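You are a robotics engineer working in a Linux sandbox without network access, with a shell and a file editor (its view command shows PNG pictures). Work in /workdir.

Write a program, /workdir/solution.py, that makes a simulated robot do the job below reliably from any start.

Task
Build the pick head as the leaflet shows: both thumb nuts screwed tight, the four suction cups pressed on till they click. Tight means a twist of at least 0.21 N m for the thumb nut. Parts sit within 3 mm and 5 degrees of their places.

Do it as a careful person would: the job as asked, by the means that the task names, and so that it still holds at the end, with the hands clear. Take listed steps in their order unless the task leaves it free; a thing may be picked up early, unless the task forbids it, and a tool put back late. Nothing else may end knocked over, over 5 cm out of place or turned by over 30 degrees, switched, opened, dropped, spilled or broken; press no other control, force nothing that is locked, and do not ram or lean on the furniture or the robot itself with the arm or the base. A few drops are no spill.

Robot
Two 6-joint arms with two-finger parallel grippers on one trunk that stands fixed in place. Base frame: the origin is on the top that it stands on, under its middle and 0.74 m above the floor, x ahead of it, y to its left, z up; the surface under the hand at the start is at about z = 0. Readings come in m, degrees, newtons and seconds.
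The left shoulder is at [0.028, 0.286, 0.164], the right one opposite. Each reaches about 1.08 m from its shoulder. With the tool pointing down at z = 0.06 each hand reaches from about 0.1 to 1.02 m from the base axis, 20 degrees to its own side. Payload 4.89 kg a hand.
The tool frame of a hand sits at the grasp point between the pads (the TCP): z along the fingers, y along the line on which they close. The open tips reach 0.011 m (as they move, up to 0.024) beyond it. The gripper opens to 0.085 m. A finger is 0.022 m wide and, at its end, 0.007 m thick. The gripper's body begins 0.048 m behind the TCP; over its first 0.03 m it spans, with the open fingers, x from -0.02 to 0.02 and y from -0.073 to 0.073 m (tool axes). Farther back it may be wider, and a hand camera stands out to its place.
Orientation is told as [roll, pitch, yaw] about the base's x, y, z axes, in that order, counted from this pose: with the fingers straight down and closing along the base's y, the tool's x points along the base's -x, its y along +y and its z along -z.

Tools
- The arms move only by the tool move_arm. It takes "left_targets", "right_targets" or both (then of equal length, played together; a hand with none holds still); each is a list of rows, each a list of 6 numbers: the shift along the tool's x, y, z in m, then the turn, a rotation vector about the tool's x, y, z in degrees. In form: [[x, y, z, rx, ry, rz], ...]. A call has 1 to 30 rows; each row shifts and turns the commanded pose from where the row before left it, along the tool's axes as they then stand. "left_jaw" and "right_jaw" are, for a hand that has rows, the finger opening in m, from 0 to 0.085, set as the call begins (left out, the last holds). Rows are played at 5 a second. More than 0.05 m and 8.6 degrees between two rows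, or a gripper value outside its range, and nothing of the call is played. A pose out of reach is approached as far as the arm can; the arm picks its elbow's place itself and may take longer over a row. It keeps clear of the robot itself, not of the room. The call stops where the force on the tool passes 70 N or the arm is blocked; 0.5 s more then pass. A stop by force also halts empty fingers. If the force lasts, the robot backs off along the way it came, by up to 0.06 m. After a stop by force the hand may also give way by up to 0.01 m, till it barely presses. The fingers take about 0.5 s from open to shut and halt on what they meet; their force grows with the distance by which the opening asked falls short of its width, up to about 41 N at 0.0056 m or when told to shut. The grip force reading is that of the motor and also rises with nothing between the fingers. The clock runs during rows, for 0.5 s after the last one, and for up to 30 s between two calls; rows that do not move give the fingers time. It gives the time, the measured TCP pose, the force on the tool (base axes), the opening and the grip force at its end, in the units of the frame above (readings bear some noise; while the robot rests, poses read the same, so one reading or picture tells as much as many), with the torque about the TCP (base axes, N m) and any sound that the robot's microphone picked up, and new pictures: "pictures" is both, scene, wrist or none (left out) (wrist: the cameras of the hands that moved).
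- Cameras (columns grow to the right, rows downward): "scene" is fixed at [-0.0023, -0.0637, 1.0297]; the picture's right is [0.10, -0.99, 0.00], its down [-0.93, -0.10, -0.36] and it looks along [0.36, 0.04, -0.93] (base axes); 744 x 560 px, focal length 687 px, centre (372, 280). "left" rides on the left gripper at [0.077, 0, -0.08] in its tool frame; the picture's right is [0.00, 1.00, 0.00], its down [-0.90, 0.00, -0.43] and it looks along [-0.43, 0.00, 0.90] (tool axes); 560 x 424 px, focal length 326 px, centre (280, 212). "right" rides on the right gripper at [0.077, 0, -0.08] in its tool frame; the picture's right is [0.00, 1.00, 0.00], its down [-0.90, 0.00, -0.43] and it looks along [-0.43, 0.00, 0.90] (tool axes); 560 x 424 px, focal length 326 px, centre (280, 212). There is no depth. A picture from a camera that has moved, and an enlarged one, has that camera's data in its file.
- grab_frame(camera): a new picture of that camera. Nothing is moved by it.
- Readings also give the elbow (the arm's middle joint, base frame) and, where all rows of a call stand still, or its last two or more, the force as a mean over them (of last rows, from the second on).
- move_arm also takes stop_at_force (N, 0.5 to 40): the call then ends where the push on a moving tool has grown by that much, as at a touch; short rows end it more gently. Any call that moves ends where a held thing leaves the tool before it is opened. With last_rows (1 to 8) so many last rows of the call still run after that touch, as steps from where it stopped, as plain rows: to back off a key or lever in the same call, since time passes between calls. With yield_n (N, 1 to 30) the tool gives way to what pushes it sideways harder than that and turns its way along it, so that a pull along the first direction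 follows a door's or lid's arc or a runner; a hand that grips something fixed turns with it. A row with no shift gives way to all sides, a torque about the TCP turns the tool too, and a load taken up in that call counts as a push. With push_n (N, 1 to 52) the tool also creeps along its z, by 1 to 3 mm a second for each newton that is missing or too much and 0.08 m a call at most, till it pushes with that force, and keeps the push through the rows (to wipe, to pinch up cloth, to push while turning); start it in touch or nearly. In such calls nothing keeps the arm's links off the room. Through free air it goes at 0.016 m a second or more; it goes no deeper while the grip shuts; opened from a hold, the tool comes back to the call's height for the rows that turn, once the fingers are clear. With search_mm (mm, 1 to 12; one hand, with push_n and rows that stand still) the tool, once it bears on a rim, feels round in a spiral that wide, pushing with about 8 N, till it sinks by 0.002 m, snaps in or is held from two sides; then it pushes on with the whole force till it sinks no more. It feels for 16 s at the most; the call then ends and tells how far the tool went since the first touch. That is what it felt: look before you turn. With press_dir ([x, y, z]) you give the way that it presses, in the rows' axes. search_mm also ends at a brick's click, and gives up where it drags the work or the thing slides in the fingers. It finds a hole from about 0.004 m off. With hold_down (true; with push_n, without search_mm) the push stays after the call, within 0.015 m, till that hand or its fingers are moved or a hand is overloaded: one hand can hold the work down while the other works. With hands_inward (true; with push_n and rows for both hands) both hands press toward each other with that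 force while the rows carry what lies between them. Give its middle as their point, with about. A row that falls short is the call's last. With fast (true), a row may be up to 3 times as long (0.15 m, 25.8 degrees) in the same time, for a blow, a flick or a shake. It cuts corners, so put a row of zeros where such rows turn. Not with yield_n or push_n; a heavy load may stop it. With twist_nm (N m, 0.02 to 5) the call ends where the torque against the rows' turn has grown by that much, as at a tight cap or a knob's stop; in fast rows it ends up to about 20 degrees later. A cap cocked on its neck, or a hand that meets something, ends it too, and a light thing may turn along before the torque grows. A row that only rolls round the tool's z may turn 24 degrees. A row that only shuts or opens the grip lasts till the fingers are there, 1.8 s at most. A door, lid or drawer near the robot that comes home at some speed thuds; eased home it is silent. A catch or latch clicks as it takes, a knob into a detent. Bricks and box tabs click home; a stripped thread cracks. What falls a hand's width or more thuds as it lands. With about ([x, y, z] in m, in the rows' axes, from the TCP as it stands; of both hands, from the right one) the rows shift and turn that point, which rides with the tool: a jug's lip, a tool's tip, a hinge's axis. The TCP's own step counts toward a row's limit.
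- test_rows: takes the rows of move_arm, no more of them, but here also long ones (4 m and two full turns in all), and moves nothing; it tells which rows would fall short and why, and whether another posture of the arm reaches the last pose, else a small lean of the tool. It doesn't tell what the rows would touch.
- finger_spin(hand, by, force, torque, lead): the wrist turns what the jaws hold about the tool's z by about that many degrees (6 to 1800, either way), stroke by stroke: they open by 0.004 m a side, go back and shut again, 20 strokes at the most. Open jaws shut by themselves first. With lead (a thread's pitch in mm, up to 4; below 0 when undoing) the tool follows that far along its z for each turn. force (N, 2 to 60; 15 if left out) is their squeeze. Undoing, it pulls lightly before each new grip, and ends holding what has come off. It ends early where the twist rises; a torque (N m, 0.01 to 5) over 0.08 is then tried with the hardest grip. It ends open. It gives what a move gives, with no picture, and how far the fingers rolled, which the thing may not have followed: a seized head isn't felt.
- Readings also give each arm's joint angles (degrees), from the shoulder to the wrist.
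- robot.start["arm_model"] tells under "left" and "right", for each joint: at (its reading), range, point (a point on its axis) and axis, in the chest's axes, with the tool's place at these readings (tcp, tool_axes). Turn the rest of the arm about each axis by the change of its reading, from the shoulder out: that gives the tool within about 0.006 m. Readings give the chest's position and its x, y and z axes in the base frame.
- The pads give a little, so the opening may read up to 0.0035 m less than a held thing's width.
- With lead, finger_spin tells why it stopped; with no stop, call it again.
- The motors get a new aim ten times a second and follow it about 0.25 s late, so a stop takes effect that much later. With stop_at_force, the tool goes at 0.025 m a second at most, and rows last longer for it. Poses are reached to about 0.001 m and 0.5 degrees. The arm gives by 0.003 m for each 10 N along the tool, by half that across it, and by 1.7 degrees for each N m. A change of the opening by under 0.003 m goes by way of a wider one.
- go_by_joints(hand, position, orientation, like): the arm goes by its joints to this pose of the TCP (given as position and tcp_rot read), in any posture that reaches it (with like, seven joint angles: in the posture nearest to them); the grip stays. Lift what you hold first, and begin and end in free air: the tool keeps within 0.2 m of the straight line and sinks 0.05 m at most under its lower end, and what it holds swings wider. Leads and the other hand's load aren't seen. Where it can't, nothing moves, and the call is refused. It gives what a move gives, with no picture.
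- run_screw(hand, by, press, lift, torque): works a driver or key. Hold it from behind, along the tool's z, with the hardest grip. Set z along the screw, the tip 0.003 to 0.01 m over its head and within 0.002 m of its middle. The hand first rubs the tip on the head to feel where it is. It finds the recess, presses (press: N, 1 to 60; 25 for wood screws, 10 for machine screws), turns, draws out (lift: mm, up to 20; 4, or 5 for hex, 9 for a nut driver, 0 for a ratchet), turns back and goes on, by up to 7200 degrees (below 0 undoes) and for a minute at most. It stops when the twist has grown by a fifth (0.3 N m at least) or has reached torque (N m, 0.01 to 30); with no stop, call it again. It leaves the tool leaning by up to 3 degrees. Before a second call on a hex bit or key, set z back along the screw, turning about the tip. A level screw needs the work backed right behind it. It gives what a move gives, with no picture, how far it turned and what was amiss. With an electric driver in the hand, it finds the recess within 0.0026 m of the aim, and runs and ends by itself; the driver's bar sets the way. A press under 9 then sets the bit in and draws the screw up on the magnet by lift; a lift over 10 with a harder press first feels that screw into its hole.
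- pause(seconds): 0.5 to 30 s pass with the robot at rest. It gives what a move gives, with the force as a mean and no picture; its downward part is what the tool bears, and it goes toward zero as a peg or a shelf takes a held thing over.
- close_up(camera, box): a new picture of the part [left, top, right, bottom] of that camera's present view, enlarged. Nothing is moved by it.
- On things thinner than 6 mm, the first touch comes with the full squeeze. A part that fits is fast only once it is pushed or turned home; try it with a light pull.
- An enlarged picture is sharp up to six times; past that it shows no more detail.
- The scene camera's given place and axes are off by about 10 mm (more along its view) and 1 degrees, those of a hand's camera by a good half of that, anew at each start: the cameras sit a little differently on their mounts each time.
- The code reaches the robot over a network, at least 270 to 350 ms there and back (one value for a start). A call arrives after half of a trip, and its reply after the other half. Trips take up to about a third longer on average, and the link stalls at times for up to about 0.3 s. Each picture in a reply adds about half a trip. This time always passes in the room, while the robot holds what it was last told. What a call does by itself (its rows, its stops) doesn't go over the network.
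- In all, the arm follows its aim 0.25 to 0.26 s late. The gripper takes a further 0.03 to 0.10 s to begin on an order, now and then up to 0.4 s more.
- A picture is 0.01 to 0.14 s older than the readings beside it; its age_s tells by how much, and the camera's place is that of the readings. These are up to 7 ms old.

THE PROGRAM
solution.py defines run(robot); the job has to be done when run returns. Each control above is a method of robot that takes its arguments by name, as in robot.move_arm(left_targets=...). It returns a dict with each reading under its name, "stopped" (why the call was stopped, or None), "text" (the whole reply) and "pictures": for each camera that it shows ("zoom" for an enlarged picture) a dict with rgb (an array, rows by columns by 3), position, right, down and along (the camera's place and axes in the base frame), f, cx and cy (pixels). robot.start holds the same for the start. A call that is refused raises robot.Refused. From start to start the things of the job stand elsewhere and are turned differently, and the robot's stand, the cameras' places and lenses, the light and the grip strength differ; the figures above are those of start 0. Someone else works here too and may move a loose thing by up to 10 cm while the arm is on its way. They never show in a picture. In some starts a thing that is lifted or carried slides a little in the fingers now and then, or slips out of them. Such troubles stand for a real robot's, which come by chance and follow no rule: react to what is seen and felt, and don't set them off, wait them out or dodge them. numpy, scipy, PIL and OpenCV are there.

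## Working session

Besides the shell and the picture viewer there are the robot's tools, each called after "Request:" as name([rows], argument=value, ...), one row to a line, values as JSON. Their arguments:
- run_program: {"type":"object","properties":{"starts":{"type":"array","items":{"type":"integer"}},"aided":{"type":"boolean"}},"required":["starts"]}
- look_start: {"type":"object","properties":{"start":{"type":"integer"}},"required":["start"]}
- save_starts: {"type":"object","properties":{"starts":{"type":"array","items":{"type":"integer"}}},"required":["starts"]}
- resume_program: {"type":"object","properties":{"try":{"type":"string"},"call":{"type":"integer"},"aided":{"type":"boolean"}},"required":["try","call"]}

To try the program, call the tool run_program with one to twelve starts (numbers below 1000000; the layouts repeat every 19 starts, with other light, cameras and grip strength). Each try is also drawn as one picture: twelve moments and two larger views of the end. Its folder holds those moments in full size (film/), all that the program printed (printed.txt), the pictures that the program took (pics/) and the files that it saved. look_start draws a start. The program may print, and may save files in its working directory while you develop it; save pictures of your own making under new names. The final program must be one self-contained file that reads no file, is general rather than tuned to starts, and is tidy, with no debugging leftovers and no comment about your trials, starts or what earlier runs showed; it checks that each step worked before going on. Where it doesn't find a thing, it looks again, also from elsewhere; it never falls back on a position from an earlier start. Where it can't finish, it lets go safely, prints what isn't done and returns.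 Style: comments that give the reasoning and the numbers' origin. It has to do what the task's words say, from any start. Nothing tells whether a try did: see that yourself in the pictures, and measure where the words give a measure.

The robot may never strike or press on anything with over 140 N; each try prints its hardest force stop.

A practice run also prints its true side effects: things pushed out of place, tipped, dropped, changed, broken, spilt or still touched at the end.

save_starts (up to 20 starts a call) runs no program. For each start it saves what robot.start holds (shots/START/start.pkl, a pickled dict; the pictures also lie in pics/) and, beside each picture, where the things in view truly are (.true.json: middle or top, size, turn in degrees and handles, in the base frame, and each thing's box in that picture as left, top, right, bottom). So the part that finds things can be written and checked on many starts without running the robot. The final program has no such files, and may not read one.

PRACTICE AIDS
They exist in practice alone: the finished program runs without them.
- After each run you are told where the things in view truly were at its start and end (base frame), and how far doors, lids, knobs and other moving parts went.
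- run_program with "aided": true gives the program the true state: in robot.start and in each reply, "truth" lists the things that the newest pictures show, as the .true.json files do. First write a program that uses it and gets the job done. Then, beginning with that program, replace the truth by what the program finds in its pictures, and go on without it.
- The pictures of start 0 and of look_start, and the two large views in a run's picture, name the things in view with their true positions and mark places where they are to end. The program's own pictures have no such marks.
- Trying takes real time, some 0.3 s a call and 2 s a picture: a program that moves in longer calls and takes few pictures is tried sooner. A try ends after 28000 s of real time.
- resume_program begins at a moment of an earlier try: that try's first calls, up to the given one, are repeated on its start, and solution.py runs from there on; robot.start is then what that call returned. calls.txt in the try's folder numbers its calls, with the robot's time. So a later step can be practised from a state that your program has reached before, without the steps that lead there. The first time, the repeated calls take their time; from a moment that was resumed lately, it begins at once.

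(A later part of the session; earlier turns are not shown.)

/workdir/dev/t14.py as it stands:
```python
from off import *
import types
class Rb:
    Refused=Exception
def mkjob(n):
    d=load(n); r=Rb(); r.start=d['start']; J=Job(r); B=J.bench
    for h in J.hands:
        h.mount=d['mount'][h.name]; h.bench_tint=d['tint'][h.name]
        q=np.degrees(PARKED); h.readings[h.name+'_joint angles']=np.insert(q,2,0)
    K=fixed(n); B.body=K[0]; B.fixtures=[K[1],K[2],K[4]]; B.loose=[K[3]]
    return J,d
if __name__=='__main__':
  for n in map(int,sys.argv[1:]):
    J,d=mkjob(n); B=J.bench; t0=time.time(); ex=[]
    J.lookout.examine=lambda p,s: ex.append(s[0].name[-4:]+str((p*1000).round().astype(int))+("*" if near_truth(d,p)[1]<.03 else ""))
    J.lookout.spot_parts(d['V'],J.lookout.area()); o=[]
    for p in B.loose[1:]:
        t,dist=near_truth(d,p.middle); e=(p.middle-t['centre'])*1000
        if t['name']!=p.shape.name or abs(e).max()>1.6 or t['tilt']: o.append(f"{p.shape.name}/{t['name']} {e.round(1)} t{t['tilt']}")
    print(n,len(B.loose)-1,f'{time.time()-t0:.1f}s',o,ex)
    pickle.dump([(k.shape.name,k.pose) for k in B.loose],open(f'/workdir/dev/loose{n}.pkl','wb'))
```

```bash
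cd /workdir; cat src/50_bench.py src/60_hand.py
```

```text
# ------------------------------------------------------------------ the bench

class Ground:
    """A height map of whatever stands about besides the known things: leaflets, walls, others' work.

    It starts out full and is carved away: a point is free if some view saw bare bench behind it.
    """

    CELL, CORNER, SIZE = 0.004, np.array([-0.12, -1.0]), (230, 475)
    # The second last level lies just above the leaflets; the last one stands for walls.
    LEVELS = np.array([6, 12, 20, 30, 42, 56, 75, 100, 130, 165, 200, 240, 280, 9999]) * MM

    def __init__(self, shoulders):
        self.points = np.moveaxis(np.indices(self.SIZE), 0, -1) * self.CELL + self.CORNER
        x, y = np.moveaxis(self.points, -1, 0)
        self.height = np.where((x < 0.56) & (abs(y) < 0.5), *self.LEVELS[-2:])  # no wall comes nearer the robot
        # The robot hides its own feet, and nothing tall can stand where its shoulders swing.
        for radius, height in ((0.22, self.LEVELS[6]), (0.1, 0)):
            for shoulder in shoulders:
                self.height[np.hypot(x - shoulder[0], y - shoulder[1]) < radius] = height
        self.height[np.hypot(x, y) < 0.075] = 0
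        self.measure()

    def carve(self, views, known):
        for view in views:
            bare = cv2.morphologyEx(np.uint8(abs(view.tint()) < 0.15), cv2.MORPH_OPEN, np.ones((3, 3)))
            cover = view.cover(known, 0.002)  # a known thing hides only what is lower than itself
            floor = np.where(view.clear, np.where(np.isnan(cover), np.where(bare, 0, np.inf), cover), np.inf)
            for level in self.LEVELS[:-1]:
                cells = np.nonzero(self.height > level)
                points = np.c_[self.points[cells], np.full(len(cells[0]), level)]
                free = sample(floor, view.project(points), np.inf) <= level
                self.height[cells[0][free], cells[1][free]] = level
        self.erase(known)

    def erase(self, known):
        own = np.zeros(self.SIZE, np.uint8)
        for thing in known:
            for solid in thing.corners(0.005):
                cells = np.rint((solid[:, :2] - self.CORNER) / self.CELL).astype(np.int32)
                cv2.fillConvexPoly(own, cv2.convexHull(cells[:, ::-1].copy()), 1)
        self.height[own > 0] = 0
        self.measure()

    def measure(self):
        """For each level, how far aside the nearest cell lies that is higher."""
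        cells = [cv2.distanceTransform(np.uint8(self.height <= level), cv2.DIST_L2, 5) for level in self.LEVELS[:-1]]
        self.aside = (np.clip(cells, 0.5, 100) - 0.5) * self.CELL

    def distance(self, points):
        i, j = np.clip(np.rint((points[:, :2] - self.CORNER) / self.CELL).astype(int), 0, np.subtract(self.SIZE, 1)).T
        above = np.maximum(points[:, 2] - self.LEVELS[1:, None], 0)
        return np.minimum(np.sqrt((self.aside[:, i, j] ** 2 + above ** 2).min(0)), points[:, 2])


class Bench:
    """All that is known about the workplace."""

    def __init__(self, shoulders):
        self.ground = Ground(shoulders)
        self.body = None
        self.fixtures = []  # rack, peg board and plate rest
        self.loose = []  # the job's parts that lie about
        self.fitted = []  # the parts on the body, posed in its frame

    def assembly(self):
        if self.body is None:
            return []
        return [self.body, *(Thing(part.shape, self.body.pose @ part.pose) for part in self.fitted)]

    def things(self, but=None):
        return [thing for thing in self.assembly() + self.fixtures + self.loose if thing is not but]

    def free_seats(self, step):
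        """The step's places that are still empty, as poses in the body's frame."""
        taken = [part.pose[0, 3] for part in self.fitted if part.shape is step.shape]
        return [frame(place=(x * MM, 0, step.home)) for x in step.places if x * MM not in taken]

    def record(self, part):
        """Notes a part that was just seen: as fitted if it sits in a free seat, else as loose."""
        for seat in self.free_seats(STEP_OF[part.shape]):
            # A little tighter than the task's 3 mm and 5 degrees.
            if math.dist(self.body.local(part.pose[:3, 3]), seat[:3, 3]) < 0.002 and angle(part.axis, UP) < 4:
                self.fitted.append(Thing(part.shape, seat))
                return
        self.loose.append(part)

    def missing(self, shapes):
        """Those kinds of which not all parts are accounted for."""
        known = [part.shape for part in self.loose + self.fitted]
        return [shape for shape in shapes if known.count(shape) < len(STEP_OF[shape].places)]

    def floors(self, shape, place):
        """The heights at which an upright part may stand near there: on the bench, or on or sunk in a tray."""
        heights = {0.0}
        for tray in self.fixtures:
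            if tray.distance(np.r_[place[:2], tray.middle[2]]) < 0.02:
                heights |= {tray.shape.height, max(tray.shape.height - shape.shoulder, 0)}
        return sorted(heights)

    def gap(self, spheres, but=None):
        """The least gap between (each of a stack of) sets of spheres and all that is on the bench; exact if small."""
        centres, radii = spheres[..., :3].reshape(-1, 3), spheres[..., 3].ravel()
        gaps = self.ground.distance(centres) - radii
        low = np.flatnonzero(centres[:, 2] - radii < 0.115)  # no known thing is over 0.09 m high
        x, y, reach = centres[low, 0], centres[low, 1], radii[low] + 0.02
        for thing in self.things(but):
            middle = thing.middle
            near = low[np.maximum(abs(x - middle[0]), abs(y - middle[1])) < reach + thing.shape.radius]
            if len(near):
                gaps[near] = np.minimum(gaps[near], thing.distance(centres[near]) - radii[near])
        return gaps.reshape(spheres.shape[:-1]).min(-1)
# -------------------------------------------------------------------- moving

# Raised high, with the shoulder swung back so that the other hand can reach in under it.
PARKED = np.radians([35, -5, 22, 60, 90, 0])
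SELF_GAP = 0.035  # the arm's controller balks at some postures with less room than this
ROW_SHIFT, ROW_TURN = 0.045, math.radians(7.8)  # a little under the limits for one row
STILL = 2  # rows of rest before a picture, which may be 0.14 s old
TOUCH = 6  # newtons: ten times the force reading's noise


def straight(start, goal, stride=ROW_SHIFT):
    step = difference(goal, start)
    count = math.ceil(max(np.linalg.norm(step[:3]) / stride, np.linalg.norm(step[3:]) / ROW_TURN, 1))
    return [nudged(start, step * (i + 1) / count) for i in range(count)]


def travel_time(a, b):
    return (abs(a - b) * [3, 2.5, 2, 1.5, 1.5, 1.5]).max(-1)


class Hand:
    """One arm with its gripper and camera. While it works, the other one is parked."""

    def __init__(self, name, robot, readings, bench):
        self.name, self.robot, self.readings, self.bench = name, robot, readings, bench
        self.linkage = Linkage(name, robot.start)
        self.parked_spheres = self.linkage.all_spheres(PARKED, WIDE_OPEN)
        self.other = None
        self.mount, self.bench_tint = CAMERA, 0.0
        self.aim, self.aim_age = self.pose, 1
        self.load = None  # the held part, posed in the tool frame
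        self.clicked = False
        self.mishaps = []  # postures from which something went wrong

    def reading(self, name):
        return self.readings[f"{self.name}_{name}"]

    @property
    def pose(self):
        return frame(tool_axes(*self.reading("tcp_rot")), self.reading("position"))

    @property
    def joints(self):
        return np.radians(np.delete(self.reading("joint angles"), 2))

    @property
    def opening(self):
        return self.reading("opening")

    @property
    def is_parked(self):
        return abs(self.joints - PARKED).max() < 0.05

    @property
    def held(self):
        return Thing(self.load.shape, self.pose @ self.load.pose)

    def grips(self, shape):
        """Whether the opening suits that part; the pads give by up to 3.5 mm."""
        return -0.0045 < self.opening - STEP_OF[shape].width < 0.002

    def spheres(self):
        return self.linkage.all_spheres(self.joints, round(self.opening, 3))

    def heed(self, reply, aim=None):
        """Takes in a reply. Rows count from the commanded pose, which can't be read; as each move
        ends about 0.5 mm off at random, it is estimated by a running mean."""
        self.readings.update(reply)
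        self.clicked |= bool(re.search("heard:.*(snap|click)", reply["text"]))
        self.aim_age = 0 if aim is None else self.aim_age + 1
        if aim is None:
            self.aim = self.pose
        else:
            self.aim = nudged(aim, difference(self.pose, aim) / min(self.aim_age, 3))
        return reply

    def play(self, poses, jaw=None, rest=0, **options):
        """Runs through the poses and stays for some rows; the reply's "stopped" tells if it didn't."""
        steps = [np.linalg.inv(before) @ after for before, after in itertools.pairwise([self.aim, *poses])]
        rows = [np.r_[step[:3, 3], np.degrees(rotvec(step[:3, :3]))].tolist() for step in steps] + [[0] * 6] * rest
        if jaw is not None:
            options[f"{self.name}_jaw"] = float(jaw)
        for i in range(0, len(rows), 30):
            reply = self.robot.move_arm(**{f"{self.name}_targets": rows[i:i + 30]}, **options)
            if "out of reach" in reply["text"]:
                self.heed(reply)
                self.mishaps.append(self.joints)
                raise OutOfReach(f"the {self.name} arm fell short")
            if reply["stopped"] or "push_n" in options:
                return self.heed(reply)
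        return self.heed(reply, poses[-1] if len(poses) else self.aim)

    def move(self, goal, jaw=None, rest=0):
        """In a straight line, through what should be free air."""
        self.run_through(straight(self.aim, goal), jaw, rest)

    def run_through(self, poses, jaw=None, rest=0):
        if stopped := self.play(poses, jaw, rest)["stopped"]:
            raise Setback(f"the {self.name} arm stopped: {stopped}")

    def rise(self, height, rest=0):
        self.move(shifted(self.aim, height * UP), rest=rest)

    def feel(self, goal, jaw=None):
        """Creeps toward the goal; tells whether it touched something on the way."""
        return bool(self.play(straight(self.aim, goal, 0.004), jaw, stop_at_force=TOUCH)["stopped"])

    def press(self, force, **options):
        """Presses straight down, however the tool leans."""
        self.play([], rest=3, push_n=force, press_dir=(-self.aim[2, :3]).tolist(), **options)

    def set_jaw(self, jaw):
        self.play([], jaw, rest=1)

    def gaps(self, q, jaw):
        """For a stack of postures: the room to the robot itself, and to all else."""
        root, fore, wrist = self.linkage.spheres(q)
        tool = hand_spheres(round(jaw, 3))
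        if self.load is not None:
            tool = np.vstack([tool, carry_spheres(self.load.pose, self.load.shape.spheres)])
        moving = np.concatenate([fore, wrist, carry_spheres(self.linkage.forward(q), tool)], -2)
        to_other = sphere_gap(np.concatenate([root, moving], -2), self.other.parked_spheres)
        return np.minimum(self.linkage.own_gap(q, round(jaw, 3)), to_other), self.bench.gap(moving)

    def rows_between(self, a, b):
        """Postures on the straight way through joint space, each within one row of the last."""
        count = 1
        while True:
            q = np.linspace(a, b, count + 1)
            poses = self.linkage.forward(q)
            shift = np.linalg.norm(np.diff(poses[:, :3, 3], axis=0), axis=1).max()
            twist = Rotation.from_matrix(poses[1:, :3, :3] @ np.swapaxes(poses[:-1, :3, :3], 1, 2)).magnitude().max()
            excess = max(shift / ROW_SHIFT, twist / ROW_TURN, abs(q[1] - q[0]).max() / 0.3)
            if excess <= 1:
                return q[1:]
            count = math.ceil(count * excess)

    def route(self, goal, jaw):
        """A clear way to the goal posture, or None. Low ways come first: what slips out falls less far."""
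        ends = np.array([self.joints, goal])
        own_room, end_room = self.gaps(ends, jaw)
        own_room = min(SELF_GAP, own_room.min() - 0.003)
        poses = self.linkage.forward(ends)
        in_front = frame(FINGERS_DOWN, (0.36, -0.15 * self.linkage.side, 0))
        for detour, height in itertools.product((False, True), (0, 0.1, 0.14, 0.2, 0.27, 0.34, 0.42)):
            stops = np.array([poses[0], *[in_front] * detour, poses[1]])
            stops[:, 2, 3] = np.maximum(stops[:, 2, 3], height)
            q, able = self.linkage.inverse(stops)
            if detour:
                q[1, 5] = ends[:, 5].mean()
            if able.all():
                corners = [ends[0], *q, ends[1]]
                legs = [self.rows_between(a, b) for a, b in itertools.pairwise(corners) if abs(a - b).max() > 1e-4]
                path = np.vstack(legs or [ends[1]])
                own_gap, gap = self.gaps(path, jaw)
                # 15 mm of room are wanted, but near an end that has less, only a steady gain.
                away = np.linalg.norm(self.linkage.forward(path)[:, None, :3, 3] - poses[:, :3, 3], axis=-1)
                room = np.minimum(0.015, (end_room - 0.002 + 0.1 * away).min(1))
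                if own_gap.min() >= own_room and (gap >= room).all():
                    return path
        return None

    def follow(self, path, jaw=None, rest=0):
        self.run_through(self.linkage.forward(path), jaw, rest)

    def travel(self, goal, jaw=None, rest=0):
        self.other.park()
        q, able = self.linkage.inverse(goal)
        path = self.route(q, max(self.opening, jaw or 0)) if able else None
        if path is None:
            raise OutOfReach(f"there is no clear way for the {self.name} arm")
        self.follow(path, jaw, rest)

    def park(self):
        if not self.is_parked:
            path = self.route(PARKED, self.opening)
            if path is None:
                raise OutOfReach(f"there is no clear way to park the {self.name} arm")
            self.follow(path)

    def effort(self, q):
        """Roughly the seconds that it takes to get to each posture, parking the other arm included."""
        return travel_time(q, self.joints) + 5 * (not self.other.is_parked)

    def wariness(self, q):
        """An added cost for postures like those from which something went wrong."""
        return sum(15 * np.exp(-(abs(q - bad).max(-1) / 0.4) ** 2) for bad in self.mishaps)

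    def picture(self, picture):
        return View(self, self.pose, cv2.GaussianBlur(picture["rgb"], (0, 0), 0.7), picture["f"],
                    np.array([picture["cx"], picture["cy"]]) - 0.5,
                    np.vstack([self.spheres(), self.other.spheres(), MAST]))

    def look(self):
        reply = self.robot.grab_frame(camera=self.name)
        view = self.picture(reply["pictures"][self.name])
        # The bench's blue fills most of a view; its tint differs from camera to camera.
        blues = blueness(view.rgb)[view.clear]
        blues = blues[(blues > 0.15) & (blues < 0.75)]
        if len(blues) > 0.25 * view.clear.size:
            self.bench_tint = float(np.median(blues))
        return view

    def zoom(self, view, point, radius):
        """An enlargement of the present view round a point. Past six times it would gain nothing."""
        size = np.array(view.rgb.shape[1::-1])
        half = size / 2 * np.clip(2 * radius / view.grain(point) / size[1], 1 / 6, 1)
        middle = np.clip(view.project(point), half, size - half)
        box_ = np.rint(np.r_[middle - half, middle + half]).astype(int).tolist()
        return self.picture(self.robot.close_up(camera=self.name, box=box_)["pictures"]["zoom"])


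def look_at(hands, target, distance, slant=25, unlike=()):
    """Takes a view of the target from about that distance and slant, with one of the hands.

    It picks the handiest place with a free line of sight, turned away from the views in `unlike`.
    """
    options = []
    choices = grid((1, 1.3, 1.7), {slant, 0, 25, 45}, range(0, 360, 15))
    axes = np.array([tool_axes(0, 25.5 - s, yaw) for _, s, yaw in choices])
    eyes = target - distance * choices[:, :1] * (axes @ CAMERA[:3, 2])
    poses = np.array([frame(a, eye - a @ CAMERA[:3, 3]) for a, eye in zip(axes, eyes)])
    drawback = 20 * (choices[:, 0] - 1) + 0.2 * abs(choices[:, 1] - slant)
    for view in unlike:
        apart = Rotation.from_matrix(axes @ view.tool[:3, :3].T).magnitude()
        drawback += 20 * np.maximum(0, 1 - apart / math.radians(90))
    for hand in hands:
        q, able = hand.linkage.inverse(poses)
        cost = drawback + hand.effort(q) + hand.wariness(q)
        options += [(cost[i], hand, q[i], eyes[i]) for i in np.flatnonzero(able)]
    for _, hand, q, eye in sorted(options, key=first):
        sight = chain(target + 0.03 * unit(eye - target), eye, 0.0, 24)
        robot = np.vstack([*hand.linkage.spheres(q), hand.other.parked_spheres, MAST])
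        own_gap, gap = hand.gaps(q[None], WIDE_OPEN)
        if own_gap[0] < SELF_GAP or gap[0] < 0.02 or sphere_gap(sight, robot) < 0.01:
            continue
        try:
            hand.travel(hand.linkage.forward(q), WIDE_OPEN, STILL)
        except OutOfReach:
            continue
        return hand.look()
    raise OutOfReach("there is no place to look from")
```

```bash
cd /workdir; cat src/70_survey.py src/80_plan.py
```

```text
# ------------------------------------------------------------------ the survey

FAR, NEAR = 0.42, 0.21  # viewing distances: with the fingers above the leaflets, and for exact work
KINDS = ((BUSH, NUT), (CUP,), (STEM,))  # the small parts by colour: brass, blue, steel


def signs(view, shapes, known):
    """How much each pixel suggests one of these parts (0 to 1), or NaN where it can't tell."""
    trays = [thing for thing in known if thing.shape in (RACK, BOARD)]  # parts may lie on these
    hidden = ~view.clear | ~np.isnan(view.cover([thing for thing in known if thing not in trays], 0.003))
    logs = np.log(view.rgb + np.float32(4))
    if CUP in shapes:
        sign = view.tint() > 0.3
    elif STEM not in shapes:
        sign = logs[..., 1] - logs[..., 2] > 0.35  # brass: green well above blue
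    else:
        # A stem mirrors its surroundings. On the bench it is a little greyer than that and slim ...
        width = round(0.013 / (view.eye[2] / view.focal)) * 2 + 1
        sign = (-view.tint() / 0.25).clip(0, 1)
        bulk = cv2.morphologyEx(np.uint8(sign > 0.5), cv2.MORPH_OPEN, disc(width))
        sign[(cv2.dilate(bulk, disc(9)) > 0) | ~np.isnan(view.cover(trays, 0.003))] = np.nan
        # ... and on the rack or board it is darker or lighter than they are.
        for tray in trays:
            top = ~np.isnan(view.cover([tray], -0.003, faces=True)) & ~hidden
            if top.any():
                sign[top] = (abs(logs[top, 1] - np.median(logs[top, 1])) / 0.7).clip(0, 0.6)
    return np.where(hidden, np.float32(np.nan), sign)


def hunches(views, shapes, known, area):
    """How strongly the views agree on signs of such a part, and where; the likeliest first."""
    cell = 0.003
    places = np.stack(np.meshgrid(np.arange(*area[:2], cell), np.arange(*area[2:], cell),
                                  np.array([8, 18, 28, 40, 52, 64]) * MM), -1).astype(np.float32)
    votes, count = np.zeros((2, *places.shape[:-1]), np.float32)
    for view in views:
        sign = sample(signs(view, shapes, known), view.project(places), np.nan)
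        votes += np.nan_to_num(sign)
        count += ~np.isnan(sign)
    votes = ndimage.gaussian_filter(votes / (count + 0.5) * (count > 1), (1.2, 1.2, 0))
    for thing in known:
        if thing.shape in (RACK, BOARD):
            votes[thing.distance(places - 0.005 * UP) < -0.001] = 0
    peaks = (votes == ndimage.maximum_filter(votes, (7, 7, 11))) & (votes > (0.3 if STEM in shapes else 0.45))
    return sorted(zip(votes[peaks], places[peaks].astype(float)), key=first, reverse=True)


def best_views(views, point, count):
    """The sharpest few views of a point, from different directions."""
    chosen = []
    for view in sorted((view for view in views if view.shows(point)), key=lambda view: math.dist(view.eye, point)):
        if all(angle(view.eye - point, other.eye - point) > 10 for other in chosen):
            chosen.append(view)
    return chosen[:count]


class Lookout:
    """Finds things with the hand cameras and keeps the bench's record true."""

    def __init__(self, hands, bench):
        self.hands, self.bench = hands, bench

    def survey(self):
        bench, matches = self.bench, []
        bench.body = self.find_body()
        self.calibrate(FAR, matches)
        views = [match.view for match in matches]
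        bench.ground.carve(views, bench.things())
        views += self.sweep(self.area(), views)
        self.calibrate(NEAR, matches)
        for shape in (RACK, BOARD):
            bench.fixtures += self.spot_flat(shape, views, self.area())
        for plate in self.spot_flat(PLATE, views, self.area(), REST.height):
            bench.loose.append(plate)
            bench.fixtures.append(Thing(REST, shifted(plate.pose, -REST.height * UP)))
        bench.ground.carve(views, bench.things())
        self.spot_parts(views, self.area())

    def area(self):
        """Where the job's things may be: in front of the robot, on both sides of the body."""
        y = self.bench.body.middle[1]
        return 0.0, 0.6, y - 0.47, y + 0.47

    def sight_body(self, view, x, y, reach):
        """The body as this one view shows it, which may come from an uncalibrated camera; or None."""
        body = find_flat(BODY, [view], (x - reach, x + reach, y - reach, y + reach))
        body = fit(body, [view], spread(0.01, (1, 1, 5)))
        if body.pose[1, 0] < 0:
            body.pose = body.pose @ frame(turn(UP, 180))
        return body if likeness(body, [view]) > SURE else None

    def find_body(self):
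        for x, y in itertools.product((0.3, 0.4, 0.2), (-0.1, -0.35, 0.15, 0.4)):
            with contextlib.suppress(Setback):
                if seen := self.sight_body(look_at(self.hands, np.array([x, y, 0]), FAR, slant=0), x, y, 0.35):
                    heading = unit(seen.pose[:3, 0] * [1, 1, 0])
                    return Thing(BODY, frame(np.c_[heading, np.cross(UP, heading), UP], seen.middle * [1, 1, 0]))
        raise GiveUp("the body is nowhere to be seen")

    def calibrate(self, distance, matches):
        """Learns where each camera sits on its hand from two more views of the body; adds to the matches.

        Turning the hand tells a shifted camera from a shifted body; near and far views together
        tell a shifted camera from a turned one.
        """
        body = self.bench.body
        for hand in sorted(self.hands, key=lambda hand: hand.is_parked):
            wanted, tried = len(matches) + 2, []
            for _ in range(5):
                with contextlib.suppress(Setback):
                    tried.append(view := look_at([hand], body.middle, distance, unlike=tried))
                    if seen := self.sight_body(view, *body.middle[:2], 0.15):
                        matches.append(Match(view, seen, view.marks(seen, [seen]), 2))
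                if len(matches) == wanted:
                    break
            else:
                raise GiveUp(f"the {hand.name} camera can't be calibrated")
        for _ in range(2):
            solve(body, matches, body.pose, STANDING, self.hands)
            matches[:] = [Match(match.view, body, match.view.marks(body, [body]), 2) for match in matches]

    def sweep(self, area, views=(), slant=0):
        """Yields new views until each spot in the area has been seen twice, or can't be seen."""
        x, y = np.meshgrid(np.arange(*area[:2], 0.02), np.arange(*area[2:], 0.02))
        spots, views = np.dstack([x, y, 0 * x]), list(views)
        wanted = np.full(x.shape, 2.0)
        for foot, radius in [(hand.linkage.base, 0.1) for hand in self.hands] + [((0, 0), 0.08)]:
            wanted[np.hypot(x - foot[0], y - foot[1]) < radius] = 0
        for view in views:
            wanted -= view.shows(spots) & (view.grain(spots) < 1.5 * MM)
        while (ndimage.uniform_filter(wanted.clip(0, 1), 3) > 0.6).any():
            at = min(self.hands, key=lambda hand: hand.is_parked).pose[:3, 3]
            urge = (ndimage.gaussian_filter(wanted.clip(0), 4, mode="constant") * (wanted > 0)
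                    / (0.2 + np.hypot(x - at[0], y - at[1]) ** 2))
            target = spots[np.unravel_index(urge.argmax(), x.shape)]
            wanted -= np.linalg.norm(spots - target, axis=-1) < 0.05
            tried = [view for view in views if math.dist(view.eye[:2], target[:2]) < 0.08]
            with contextlib.suppress(OutOfReach):
                views.append(look_at(self.hands, target, FAR, slant, tried))
                wanted -= views[-1].shows(spots) & (views[-1].grain(spots) < 1.5 * MM)
                self.bench.ground.carve(views[-1:], self.bench.things())
                yield views[-1]

    def spot_flat(self, shape, views, area, floor=0.0):
        """A list with the flat thing, or an empty one."""
        thing = find_flat(shape, views, area, floor)
        return [thing] * confirm(thing, best_views(views, thing.middle, 5), self.bench.things())

    def spot_parts(self, views, area):
        """Finds the missing small parts: first those that stand upright, then the odd ones from close by."""
        bench, doubts = self.bench, []

        def wanted(place, shapes):
            explained = any(part.distance(place) < 0.008 for part in bench.loose)
            return [] if explained else bench.missing(shapes)

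        for shapes in filter(bench.missing, KINDS):
            for vote, place in hunches(views, shapes, bench.things(), area)[:14]:
                options = [search(shape, best_views(views, place, 4),
                                  box_of_places(np.r_[place[:2], floor + shape.height / 2], (0.012, 0.012, 0)),
                                  [np.eye(3)], STANDING, bench.things())
                           for shape in wanted(place, shapes) for floor in bench.floors(shape, place)]
                like, part = max(options, key=first, default=(0, None))
                if like > SURE:
                    bench.record(part)
                elif options:
                    doubts.append((vote + like, place, shapes))
        doubts.sort(key=first, reverse=True)
        for shapes in KINDS:
            for place in [place for _, place, kind in doubts if kind is shapes][:5]:
                if wanted(place, shapes):
                    with contextlib.suppress(OutOfReach):
                        self.examine(place, bench.missing(shapes))
        bench.ground.carve(views, bench.things())

    def examine(self, place, shapes):
        """Looks closely, from two sides, for one of these parts there, however it may lie."""
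        views, zooms = [], []
        for _ in range(2):
            views.append(look_at(self.hands, place, NEAR, slant=30, unlike=views))
            zooms.append(views[-1].hand.zoom(views[-1], place, 0.06))
        places = box_of_places(np.r_[place[:2], max(place[2], 0.024)], (0.026, 0.026, 0.02))
        like, part = max((search(shape, zooms, places, all_turns(shape), spread(0.005, 8), self.bench.things())
                          for shape in shapes), key=first)
        if like > SURE:
            self.bench.record(part)
        self.bench.ground.carve(views, self.bench.things())

    def review(self, place):
        """After a mishap: forgets the loose parts round that place and finds them anew."""
        bench, views = self.bench, []
        place = np.r_[place[:2], 0.02]
        area = (place[0] - 0.14, place[0] + 0.14, place[1] - 0.14, place[1] + 0.14)
        for _ in range(3):
            with contextlib.suppress(OutOfReach):
                views.append(look_at(self.hands, place, 0.3, unlike=views))
        self.track_body(views)
        bench.loose = [part for part in bench.loose
                       if part.distance(place) > 0.05 or confirm(part, views, bench.things(but=part))]
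        if views:
            self.spot_parts(views, area)

    def search_all(self, slant):
        self.spot_parts(list(self.sweep(self.area(), slant=slant)), self.area())

    def track_body(self, views, others=()):
        """The body isn't fastened, so its pose is refreshed whenever it is in sight."""
        confirm(self.bench.body, views, [*self.bench.things(), *others])


# ------------------------------------------------------------- choosing grips
# Flaws and efforts are weighed against each other as seconds of detour that it is worth to avoid them.

HOVER = 0.065  # the hand looks and travels this far above a grip: clear of a standing stem
MOST_LEAN, LEAN_FLAW = 62, 0.15  # degrees from the vertical, and the flaw for each
MARGINS = ((0.0, 12), (0.0015, 4), (0.004, 0))  # room to spare round the fingers, and its flaw


@dataclass
class Stance:
    """A tool pose that a hand can come down to from above."""
    hand: Hand
    pose: np.ndarray
    jaw: float
    flaw: float
    cost: float  # the flaw and the effort

    @property
    def hover(self):
        return shifted(self.pose, HOVER * UP)


@functools.cache
def grips(step):
    """The ways to hold a part between the pads: their flaws, and the tool's poses in the part's frame."""
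    tip, half = tip_reach(step.width), step.width / 2
    band = np.linspace(*step.band, 25)[:, None] * UP
    # Where the part is wider than the band, as at the stem's collar, the pads must keep off it.
    wider = np.reshape([(x * math.sqrt(radius ** 2 - half ** 2), 0, z) for *_, radius, bottom, top in step.shape.solids
                        if radius > half + MM for z in (bottom, top) for x in span(1, 0.25)], (-1, 3))

    def on_pad(grip, points, margin):
        x, _, z = carry(np.linalg.inv(grip), points).T
        return (abs(x) < PAD_HALF_WIDTH + margin) & (z < tip + margin)

    flaws, poses = [], []
    for tilt, depth, aside in grid(range(-165, 181, 15), (10, 7, 4, 2), (0, -4, 4, -7, 7)):
        axes = turn(Y, tilt) @ FINGERS_DOWN
        grip = frame(axes, band.mean(0) - axes @ (aside * MM, 0, tip - depth * MM))
        if not on_pad(grip, wider, 0.0015).any():
            flaws.append(15 * (1 - on_pad(grip, band, -MM).mean()) + abs(aside) + 0.5 * (10 - depth))
            poses.append(grip)
    return np.array(flaws), np.array(poses)


def spun(shape, poses):
    """All poses in which the part looks as it does in these. For a lying one, some have a level y axis."""
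    spins = np.array([frame(turn(UP, yaw)) for yaw in range(0, 360, 180 if shape is PLATE else 15)])
    level = []
    for pose in poses:
        x, y, _ = axis = pose[:3, 2]
        if shape is not PLATE and angle(axis, UP) > 3:
            pose = frame(turn(UP, math.degrees(math.atan2(y, x))) @ turn(Y, angle(axis, UP)), pose[:3, 3])
        level.append(pose @ spins)
    return np.vstack(level)


def lean_flaw(poses):
    lean = np.degrees(np.arccos(np.clip(-poses[..., 2, 2], -1, 1)))
    return np.where(lean < MOST_LEAN, LEAN_FLAW * lean, np.inf)


def rate(hand, poses, width, but):
    """For each tool pose: its flaw (infinite if the hand can't come down to it), the opening, and the posture."""
    bench, linkage = hand.bench, hand.linkage
    q, able = linkage.inverse(np.array([poses, shifted(poses, HOVER * UP)]))
    flaw, jaw = np.full((2, len(poses)), np.inf)
    todo = np.flatnonzero(able.all(0) & np.isfinite(lean_flaw(poses)))
    for margin, margin_flaw in MARGINS:
        # The second height is for things that overhang the fingertips.
        for height in (0, 0.015):
            spheres = carry_spheres(shifted(poses[todo], height * UP), grip_spheres(width, margin))
            todo = todo[bench.gap(spheres, but) > 0.0012]
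        flaw[todo], jaw[todo] = margin_flaw, jaw_for(width, margin)
    todo = np.flatnonzero(np.isfinite(flaw))
    if len(todo):
        own_gap, hover_gap = hand.gaps(q[1, todo], WIDE_OPEN)
        own_gap = np.minimum(own_gap, linkage.own_gap(q[0, todo], width))
        arm_gap = bench.gap(np.concatenate(linkage.spheres(q[0, todo])[1:], -2))
        flaw[todo] += np.where((own_gap > 0.005) & (hover_gap > 0) & (arm_gap > 0.008),
                               500 * np.maximum(SELF_GAP + 0.005 - own_gap, 0), np.inf)
    return flaw + lean_flaw(poses) + hand.wariness(q[0]), jaw, q[1]


def plan_pick(hands, part, targets):
    """The best stance for picking the part up with a grip that also serves to put it at a target; or None."""
    step = STEP_OF[part.shape]
    sources, goals = spun(part.shape, [part.pose]), spun(part.shape, targets)
    grip_flaws, poses = grips(step)
    bounds = grip_flaws + sum(lean_flaw(ends[:, None] @ poses).min(0) for ends in (sources, goals))
    best = None
    for i in np.argsort(bounds):
        if bounds[i] + 3 >= (best.flaw if best else np.inf):
            break
        for hand in hands:
            pick_flaw, jaw, pick_q = rate(hand, sources @ poses[i], step.width, part)
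            pick_cost = grip_flaws[i] + pick_flaw + hand.effort(pick_q)
            if pick_cost.min() < (best.cost if best else np.inf):
                place_flaw, _, place_q = rate(hand, goals @ poses[i], step.width, part)
                flaw = grip_flaws[i] + pick_flaw[:, None] + place_flaw
                cost = pick_cost[:, None] + place_flaw + travel_time(pick_q[:, None], place_q)
                at = np.unravel_index(cost.argmin(), cost.shape)
                if cost[at] < (best.cost if best else np.inf):
                    best = Stance(hand, sources[at[0]] @ poses[i], jaw[at[0]], flaw[at], cost[at])
    return best


def plan_place(hand, targets):
    """The best stance for putting the held part at one of the targets; or None."""
    shape = hand.load.shape
    poses = spun(shape, targets) @ np.linalg.inv(hand.load.pose)
    flaw, jaw, q = rate(hand, poses, STEP_OF[shape].width, None)
    cost = flaw + hand.effort(q)
    i = cost.argmin()
    return Stance(hand, poses[i], jaw[i], flaw[i], cost[i]) if np.isfinite(cost[i]) else None


def resting_places(bench, shape, near):
    """Poses in which to set a part down on free bench for a better grip: upright ones, then lying ones."""
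    spots = grid(np.arange(0.16, 0.5, 0.02), span(0.36, 0.02), [0.0])
    spots = spots[np.argsort(np.linalg.norm(spots - near, axis=1) + abs(spots[:, 1]))]
    room = bench.gap(np.c_[spots + shape.radius * UP + 0.03 * UP, np.zeros(len(spots))][:, None])
    chosen = []
    for spot in spots[room > shape.radius + 0.029]:
        if all(math.dist(spot, other) > 0.09 for other in chosen):
            chosen.append(spot)
    upright = [frame(turn(UP, yaw), spot) for spot in chosen[:4] for yaw in ((0, 90) if shape is PLATE else (0,))]
    lying = [posed(shape, spot + shape.girth * UP, turn(UP, yaw) @ turn(Y, 90)).pose
             for spot in chosen[:2] for yaw in range(0, 360, 45)]
    return [poses for poses, stable in ((upright, shape is not STEM), (lying, shape is not PLATE)) if poses and stable]
```

```bash
cd /workdir; cat src/90_job.py dev/tail_log.py dev/off.py dev/ev.py; cat dev/t15.py
```

```text
# ---------------------------------------------------------------------- the job

TIGHT = 0.32  # N m: half as much again as the task's 0.21, as the torque reading is noisy by 0.03
PITCH = 1.25  # mm: the studs are M8
NUT_DOWN = 0.057  # a tight nut's bottom lies on the keeper plate
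PATIENCE = 10  # setbacks that one step may have


class Job:
    def __init__(self, robot):
        readings = dict(robot.start)
        self.robot = robot
        self.bench = Bench([Linkage(name, robot.start).base for name in ("left", "right")])
        self.hands = left, right = [Hand(name, robot, readings, self.bench) for name in ("left", "right")]
        left.other, right.other = right, left
        self.lookout = Lookout(self.hands, self.bench)
        self.hand = left  # the one that worked last
        self.spot = None  # where it worked

    def build(self):
        for hand in self.hands:
            hand.rise(0.09)  # above all that stands on the bench, which isn't known yet
        for hand in self.hands:
            hand.follow(hand.rows_between(hand.joints, PARKED))
        self.lookout.survey()
        for step in STEPS:
            self.persist(lambda: self.bench.free_seats(step), lambda: self.advance(step))
            if step.shape is NUT:
                self.persist(self.slack_nuts, lambda: self.tighten(self.slack_nuts()[0]))

    def persist(self, remaining, attempt):
        """Repeats the attempt while something remains to be done, taking stock after each setback."""
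        shaken = False
        for _ in range(len(remaining()) + PATIENCE):
            try:
                if shaken:
                    self.recover()
                    shaken = False
                if remaining():
                    attempt()
                if not remaining():
                    return
            except Setback as why:
                print(f"setback: {why}")
                shaken = True
        raise GiveUp("too many setbacks")

    def recover(self):
        hand = self.hand
        if hand.load is not None and not hand.grips(hand.load.shape):
            hand.load, self.spot = None, hand.pose[:3, 3]
        if hand.load is None and hand.opening < 0.04:
            hand.set_jaw(hand.opening + 0.008)
        if hand.pose[2, 3] < 0.13:
            hand.rise(min(HOVER, 0.15 - hand.pose[2, 3]))
        if hand.load is None and self.spot is not None:
            self.lookout.review(self.spot)

    def seats(self, step):
        """The poses in which the step's parts are still to be let go."""
        return [self.bench.body.pose @ shifted(seat, step.short * UP) for seat in self.bench.free_seats(step)]

    def advance(self, step):
        """Brings one part to its seat or, if no grip serves for that, to a place where one will."""
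        if self.hand.load is None:
            self.pick(*self.choose(step))
        hand = self.hand
        if self.tries < 3 and (stance := plan_place(hand, self.seats(step))):
            self.tries += 1
            self.insert(stance, step)
        else:
            self.set_down(hand)

    def choose(self, step):
        """The easiest of the step's loose parts, where it may go, and the stance for picking it up."""
        bench = self.bench
        for slant in (0, 25, None):
            parts = [part for part in bench.loose if part.shape is step.shape]
            if parts:
                break
            if slant is None:
                raise GiveUp(f"no {step.shape.name} is to be found")
            self.lookout.search_all(slant)
        parts.sort(key=lambda part: (angle(part.axis, UP) > 10, math.dist(part.middle, self.hand.pose[:3, 3])))
        self.spot = parts[0].middle
        for targets in (self.seats(step), *resting_places(bench, step.shape, self.spot)):
            for part in parts:
                if stance := plan_pick(self.hands, part, targets):
                    return part, targets, stance
        raise Setback(f"there is no room to grip a {step.shape.name}")

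    def pick(self, part, targets, stance):
        bench, name = self.bench, part.shape.name
        hand = self.hand = stance.hand
        self.spot = part.middle
        hand.travel(stance.hover, WIDE_OPEN, STILL)
        view = hand.look()
        if not confirm(part, [hand.zoom(view, part.middle, part.shape.radius + 0.012)], bench.things(but=part)):
            bench.loose.remove(part)
            raise Setback(f"a {name} isn't where it was")
        for other in bench.loose:
            if other is not part and other.distance(part.middle) < 0.05:
                confirm(other, [view], bench.things(but=other))
        stance = plan_pick([hand], part, targets)
        if stance is None:
            raise Setback(f"there is no room to grip the {name}")
        hand.travel(stance.hover, stance.jaw)
        if hand.feel(stance.pose):
            hand.mishaps.append(hand.joints)
            raise Setback(f"the fingers met something above the {name}")
        hand.set_jaw(0)
        if not hand.grips(part.shape):
            hand.mishaps.append(hand.joints)
            raise Setback(f"the fingers didn't get the {name}")
        bench.loose.remove(part)
        # The pads centre the part and square it to themselves.
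        seen = min(np.linalg.inv(hand.pose) @ spun(part.shape, [part.pose]), key=lambda pose: -pose[1, 1])
        hand.load = Thing(part.shape, frame(align(seen[:3, 1], Y) @ seen[:3, :3], seen[:3, 3] * [1, 0, 1]))
        self.tries = 0
        hand.rise(HOVER)

    def hover_with_load(self, stance):
        """Goes above the stance and measures how the part sits in the fingers, where it may have slid."""
        hand, load = stance.hand, stance.hand.load
        hand.travel(stance.hover, rest=STILL)
        view, held, tool = hand.look(), hand.held, hand.pose[:3, :3]
        zoom = replace(hand.zoom(view, held.middle, load.shape.radius + 0.012), robot=np.empty((0, 4)))
        # Between the pads it can only shift in their plane and turn about the line on which they close.
        like, seen = search(load.shape, [zoom], box_of_places(held.middle, (0.01, 0, 0.01), tool),
                            [turn(tool[:, 1], tilt) @ held.pose[:3, :3] for tilt in span(24, 4)],
                            spread((0.004, 0.0003, 0.004), (0.3, 5, 0.3), tool), [])
        if like > SURE:
            load.pose = np.linalg.inv(hand.pose) @ seen.pose
        self.lookout.track_body([view], [hand.held])

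    def corrected(self, stance, planned, targets):
        """The tool pose that puts the part, as it now sits, at the target nearest to the planned one."""
        load = stance.hand.load
        target = min(spun(load.shape, targets), key=lambda pose: np.linalg.norm(difference(pose, planned) * [50, 50, 50, 1, 1, 1]))
        return target @ np.linalg.inv(load.pose)

    def insert(self, stance, step):
        hand, name = stance.hand, step.shape.name
        planned = stance.pose @ hand.load.pose
        self.spot = planned[:3, 3]
        self.hover_with_load(stance)
        goal = self.corrected(stance, planned, self.seats(step))
        hand.move(shifted(goal, (step.entry + 0.005 - step.home - step.short) * UP), rest=1)
        hand.clicked = False
        hand.feel(goal)

        def is_in():
            if not hand.grips(step.shape):
                raise Setback(f"the {name} has left the fingers")
            return hand.pose[2, 3] < goal[2, 3] + 0.002 and (hand.clicked or step.shape is not CUP)

        if not is_in():
            hand.press(12, search_mm=3)
        if not is_in():
            raise Setback(f"the {name} didn't go in")
        self.release(stance)
        self.check_seat(hand, Thing(step.shape, shifted(goal @ self.last.pose, -step.short * UP)))

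    def release(self, stance):
        hand = stance.hand
        self.last, hand.load = hand.load, None
        hand.set_jaw(stance.jaw)
        hand.rise(HOVER)

    def check_seat(self, hand, part):
        """Looks whether the part has gone home, and notes it as fitted."""
        bench = self.bench
        hand.play([], WIDE_OPEN, STILL)
        view = hand.look()
        self.lookout.track_body([view], [part])
        zoom = hand.zoom(view, part.middle, part.shape.radius + 0.012)
        seen = fit(part, [zoom], spread((0.0003, 0.0003, 0.004), (0.5, 0.5, 0.5)), bench.things())
        if likeness(seen, [zoom], bench.things()) > SURE:
            bench.record(seen)
        if seen in bench.loose or bench.missing([part.shape]):
            raise Setback(f"the {part.shape.name} doesn't look seated")

    def set_down(self, hand):
        shape = hand.load.shape
        for targets in resting_places(self.bench, shape, hand.pose[:3, 3]):
            if stance := plan_place(hand, targets):
                break
        else:
            raise GiveUp(f"there is no room to set the {shape.name} down")
        planned = stance.pose @ hand.load.pose
        self.hover_with_load(stance)
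        hand.feel(self.corrected(stance, planned, targets))
        self.spot = hand.held.middle
        self.release(stance)
        self.lookout.examine(self.spot, [shape])

    def slack_nuts(self):
        return [part for part in self.bench.fitted if part.shape is NUT and part.pose[2, 3] > NUT_DOWN]

    def tighten(self, nut):
        step, body = STEP_OF[NUT], self.bench.body
        # The tips stay 2 mm above the nut's bottom, so that they never rub on the plate.
        grip = frame(FINGERS_DOWN, (0, 0, 0.002 + tip_reach(step.width)))
        poses = spun(NUT, [body.pose @ nut.pose]) @ grip
        options = []
        for hand in self.hands:
            q, able = hand.linkage.inverse(poses)
            own_gap, _ = hand.gaps(q, WIDE_OPEN)
            cost = np.where(able, hand.effort(q) + abs(q[:, 5]) + 500 * np.maximum(SELF_GAP - own_gap.min(), 0), np.inf)
            options.append((cost.min(), hand, poses[cost.argmin()]))
        _, hand, pose = min(options, key=first)
        self.hand = hand
        hand.travel(shifted(pose, HOVER * UP), WIDE_OPEN, STILL)
        before = body.pose
        self.lookout.track_body([hand.look()])
        pose = body.pose @ np.linalg.inv(before) @ pose
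        hand.move(shifted(pose, 0.02 * UP), jaw_for(step.width, 0.002), rest=1)
        if hand.feel(pose):
            raise Setback("the fingers met something above the nut")
        for _ in range(4):
            reply = hand.heed(self.robot.finger_spin(hand=hand.name, by=1800, lead=PITCH, torque=TIGHT))
            if reply["stopped"]:
                break
        hand.rise(HOVER)
        if "torque asked for" not in str(reply["stopped"]):
            raise Setback("the nut didn't come tight")
        nut.pose[2, 3] = NUT_DOWN

    def finish(self):
        for hand in self.hands:
            hand.park()


def run(robot):
    job = Job(robot)
    try:
        job.build()
    except (GiveUp, Setback, robot.Refused) as why:
        print(f"stopped: {why}")
    job.finish()


# ---- dev only
import pickle as _pk, time as _tm, traceback as _tb, builtins as _bi
_log = open('log.txt', 'w', buffering=1); _ev = open('events.pkl', 'wb'); _S = {'n': 0, 'job': None, 'calls': 0}
def _t(): return _S['job'].hands[0].readings['time_s'] if _S['job'] else 0
def L(*a): _bi.print(f"[{_t():6.1f} c{_S['calls']}]", *a, file=_log)
def print(*a): L(*a); _bi.print(f"[{_t():.0f}]", *a)
def _pp(t): return f"{t.shape.name.split()[-1]} {(t.middle*1000).round(1)} t{angle(t.axis,UP):.1f}"
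def _ev_save(tag, views, thing, others, start=None):
    _S['n'] += 1
    _pk.dump(dict(n=_S['n'], tag=tag, t=_t(), views=[(v.hand.name, v.hand.mount, v.hand.bench_tint, v.tool, cv2.imencode('.png', v.rgb)[1], v.focal, v.centre, v.robot.astype(np.float32)) for v in views],
                  thing=(thing.shape.name, thing.pose), start=start, others=[(o.shape.name, o.pose) for o in others]), _ev); _ev.flush()
    return _S['n']
_fit = fit
def fit(thing, views, tie, others=(), **k):
    r = _fit(thing, views, tie, others, **k)
    who = _tb.extract_stack(limit=4); names = [f.name for f in who]
    if 'spot_parts' not in names[-3:] and 'sight_body' not in names and names[-2] != 'search':
        d = difference(r.pose, thing.pose); tag = '/'.join(names[-3:-1])
        L(f"  #{_ev_save(tag, views, r, others, thing.pose)} {tag} {_pp(r)} d{(d[:3]*1000).round(1)} {np.degrees(d[3:]).round(1)} L{likeness(r, views, others):.2f}")
    return r
_search = search
def search(shape, views, places, turns, tie, others):
    like, r = _search(shape, views, places, turns, tie, others)
    if len(turns) > 1:
        d = (r.middle - places.mean(0)) @ views[0].tool[:3, :3]
        L(f"  #{_ev_save('search', views, r, others, places.mean(0))} search {_pp(r)} dtool{(d*1000).round(1)} L{like:.2f}")
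    elif like > .4: L(f"  spot {_pp(r)} L{like:.2f}")
    return like, r
def _wrap(cls, name):
    f = getattr(cls, name)
    def g(self, *a, **k):
        def s(x):
            if isinstance(x, Thing): return _pp(x)
            if isinstance(x, Stance): return f"{x.hand.name} {(x.pose[:3,3]*1000).round()} lean{angle(-x.pose[:3,2],UP):.0f} jaw{x.jaw*1000:.0f} f{x.flaw:.0f}"
            if isinstance(x, np.ndarray) and x.shape == (3,): return str((x*1000).round())
            return ''
        L(name, *filter(None, map(s, a))); return f(self, *a, **k)
    setattr(cls, name, g)
for _n in ('pick', 'insert', 'set_down', 'tighten', 'recover', 'finish'): _wrap(Job, _n)
for _n in ('examine', 'review', 'search_all', 'survey', 'spot_parts'): _wrap(Lookout, _n)
class _R:
    def __init__(s, r): s.r = r; s.Refused = r.Refused; s.start = r.start
    def __getattr__(s, k):
        f = getattr(s.r, k)
        def g(**a):
            rep = f(**a); _S['calls'] += 1
            if k in ('move_arm', 'finger_spin', 'pause'):
                h = a.get('hand') or ('left' if 'left_targets' in a else 'right')
                keep = [x[:200] for x in rep['text'].split('\n') if not x.startswith(('left_', 'right_', 'chest', 'time_s', 'truth', 'left joints', 'right joints'))]
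                o = {q: v for q, v in a.items() if 'targets' not in q and q not in ('press_dir', 'hand')}
                if keep or set(o) - {h + '_jaw'} or o.get(h + '_jaw') == 0:
                    L(f"    {k} {h[0]} {o} at {(np.array(rep[h+'_position'])*1000).round(1)} op{rep[h+'_opening']*1000:.1f} F{rep[h+'_wrist_force']} T{rep[h+'_wrist_torque'][2]}", *keep)
            return rep
        return g
_init = Job.__init__
def _i(self, robot): _init(self, robot); _S['job'] = self
Job.__init__ = _i
_run = run
def run(robot):
    t0 = _tm.time()
    try: _run(_R(robot))
    except Exception: print(_tb.format_exc()[-900:])
    J = _S['job']; print('fitted', len(J.bench.fitted), 'real', round(_tm.time() - t0), 'cpu', round(_tm.process_time()), 'calls', _S['calls'])
"""offline helpers"""
import sys,glob,pickle,time,types
import numpy as np, cv2
src=''.join(open(f).read() for f in sorted(glob.glob('/workdir/src/*.py')))
S=types.ModuleType('S'); sys.modules['S']=S; exec(compile(src,'solution_src','exec'),S.__dict__); open('/tmp/solution_src','w').write(src)
from S import *
np.set_printoptions(precision=4,suppress=True,linewidth=190)
class FH:
    def __init__(s,name): s.name=name; s.mount=CAMERA.copy(); s.bench_tint=0.4
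def oldview(f,hands,r=None,mask=True):
    d=pickle.load(open(f,'rb')); k=list(d['pictures'])[0]; p=d['pictures'][k]
    if r: d=pickle.load(open(r[1],'rb')); k=r[0]
    tool=frame(tool_axes(*d[k+'_tcp_rot']),d[k+'_position'])
    sp=carry_spheres(tool,hand_spheres(round(d[k+'_opening'],3))) if mask else np.zeros((0,4))
    return View(hands[k],tool,cv2.GaussianBlur(p['rgb'],(0,0),0.7),p['f'],np.array([p['cx'],p['cy']])-.5,sp)
def draw(v,things,sc=2,others=(),dim=True):
    im=v.rgb.copy()
    if dim: im[~v.clear]=im[~v.clear]//2+60
    im=cv2.resize(im,None,fx=sc,fy=sc,interpolation=cv2.INTER_CUBIC)[...,::-1].copy()
    for t in things:
        if t.shape.marks is None and not isinstance(t.shape,Turned): continue
        for u in v.project(carry(t.pose,v.marks(t,[o for o in others if o is not t])[:,0])):
            cv2.circle(im,tuple(np.round((u+.5)*sc-.5).astype(int)),1 if sc>1 else 0,(0,255,0),-1)
    return im
def mont(ims,cols,name='/workdir/pics/m.png'):
    h=max(i.shape[0] for i in ims); w=max(i.shape[1] for i in ims)
    W=np.zeros((h*((len(ims)+cols-1)//cols),w*cols,3),np.uint8)
    for j,i in enumerate(ims): W[j//cols*h:j//cols*h+i.shape[0],j%cols*w:j%cols*w+i.shape[1]]=i
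    cv2.imwrite(name,W)
def pp(t): return f"{t.shape.name:13s} {(t.middle*1000).round(1)} tilt {angle(t.axis,UP):.1f} yaw {np.degrees(np.arctan2(t.pose[1,0],t.pose[0,0])):.2f}"
def load(n):
    f=sorted(glob.glob(f'/workdir/runs/*_start{n}/survey.pkl'))[-1]; d=pickle.load(open(f,'rb'))
    H={h:FH(h) for h in('left','right')}
    for h in H: H[h].mount=d['mount'][h]; H[h].bench_tint=d['tint'][h]
    d['V']=[View(H[v[0]],*v[1:]) for v in d['views']]; d['H']=H; d['B']=Thing(BODY,d['body'])
    return d
def heightmap(g,sc=2):
    lv=np.searchsorted(g.LEVELS,g.height-1e-6); im=cv2.applyColorMap((lv*19).astype(np.uint8),cv2.COLORMAP_TURBO); im[g.height==0]=(255,255,255)
    return cv2.resize(im[::-1,::-1],None,fx=sc,fy=sc,interpolation=cv2.INTER_NEAREST)
SH={s.name:s for s in(BODY,RACK,BOARD,REST,PLATE,BUSH,STEM,NUT,CUP)}
FEET=[(0.06,0.42),(0.06,-0.42)]
def fixed(n): return [Thing(SH[a],b) for a,b in pickle.load(open(f'/workdir/dev/fix{n}.pkl','rb'))]
def near_truth(d,p):
    t=min((t for t in d['truth'] if t['name'] in('guide bush','nozzle stem','thumb nut','suction cup')),key=lambda t:math.dist(t['centre'][:2],p[:2])); return t,math.dist(t['centre'][:2],p[:2])
def events(run):
    out={}
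    with open(f'/workdir/runs/{run}/events.pkl','rb') as f:
        while True:
            try: e=pickle.load(f)
            except Exception: break
            out[e['n']]=e
    return out
def unpack(e):
    vs=[]
    for name,mount,tint,tool,png,focal,centre,robot in e['views']:
        h=FH(name); h.mount=mount; h.bench_tint=tint; vs.append(View(h,tool,cv2.imdecode(png,1),focal,centre,robot.astype(float)))
    return vs,Thing(SH[e['thing'][0]],e['thing'][1]),[Thing(SH[a],b) for a,b in e['others']]
def overlay(v,t,others=(),size=400,zoom=1.25,marks=True):
    c=v.project(t.middle); r=zoom*t.shape.radius/v.grain(t.middle); k=size/(2*r)
    A=np.array([[k,0,size/2-k*c[0]],[0,k,size/2-k*c[1]]]); im=cv2.warpAffine(v.rgb[...,::-1],A,(size,size),flags=cv2.INTER_CUBIC)
    if marks:
        for u in v.project(carry(t.pose,v.marks(t,others)[:,0])): cv2.circle(im,tuple(np.round((A@[*u,1])*16).astype(int)),16,(0,255,0),-1,cv2.LINE_AA,4)
    return im
from off import *
ims=[]; size=int(sys.argv[1]); cols=int(sys.argv[2])
for a in sys.argv[3:]:
    if '_' in a: E=events(a); continue
    e=E[int(a.rstrip('r'))]; vs,t,o=unpack(e)
    for v in vs:
        im=overlay(v,t,o,size,marks=a[-1]!='r'); cv2.putText(im,a,(4,16),0,.55,(0,255,255),1); ims.append(im)
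mont(ims,cols)
from t14 import *
import os
def prepared(n):
    J,d=mkjob(n); B=J.bench; V=d['V']; f=f'/workdir/dev/bench{n}.pkl'
    if os.path.exists(f):
        lo,B.ground.height=pickle.load(open(f,'rb')); B.loose=[Thing(SH[a],b) for a,b in lo]; B.ground.measure(); return J,d
    def examine(place,shapes):
        vs=best_views(V,place,4); t0=time.time()
        places = box_of_places(np.r_[place[:2], max(place[2], 0.024)], (0.026, 0.026, 0.02))
        like, part = max((search(shape, vs, places, all_turns(shape), spread(0.005, 8), B.things()) for shape in shapes), key=first)
        t,_=near_truth(d,part.middle); print('   examine',round(like,2),pp(part),t['centre'],t['tilt'],round(time.time()-t0,1))
        if like>.4: B.record(part)
    J.lookout.examine=examine; J.lookout.spot_parts(V,J.lookout.area())
    pickle.dump(([(k.shape.name,k.pose) for k in B.loose],B.ground.height),open(f,'wb')); return J,d
if __name__=='__main__':
  for n in map(int,sys.argv[1:]):
    J,d=prepared(n); B=J.bench; o=[]; T=time.time()
    for step in STEPS:
        for part in [p for p in B.loose if p.shape is step.shape]:
            t0=time.time(); s=plan_pick(J.hands,part,J.seats(step)); dt=time.time()-t0
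            tag=f"{part.shape.name.split()[1]}{(part.middle[:2]*1000).round().astype(int)}"
            if s is None: o.append(f'{tag} NONE {dt:.1f}s')
            elif s.flaw>6 or dt>1: o.append(f"{tag} {s.hand.name[0]} f{s.flaw:.0f} lean{angle(-s.pose[:3,2],UP):.0f} m{(s.jaw-step.width)*500-2:.1f} {dt:.1f}s")
            B.loose.remove(part); B.fitted.append(Thing(step.shape,B.free_seats(step)[0]))
    print(n,len(B.fitted),f'{time.time()-T:.1f}s',' | '.join(o))
```

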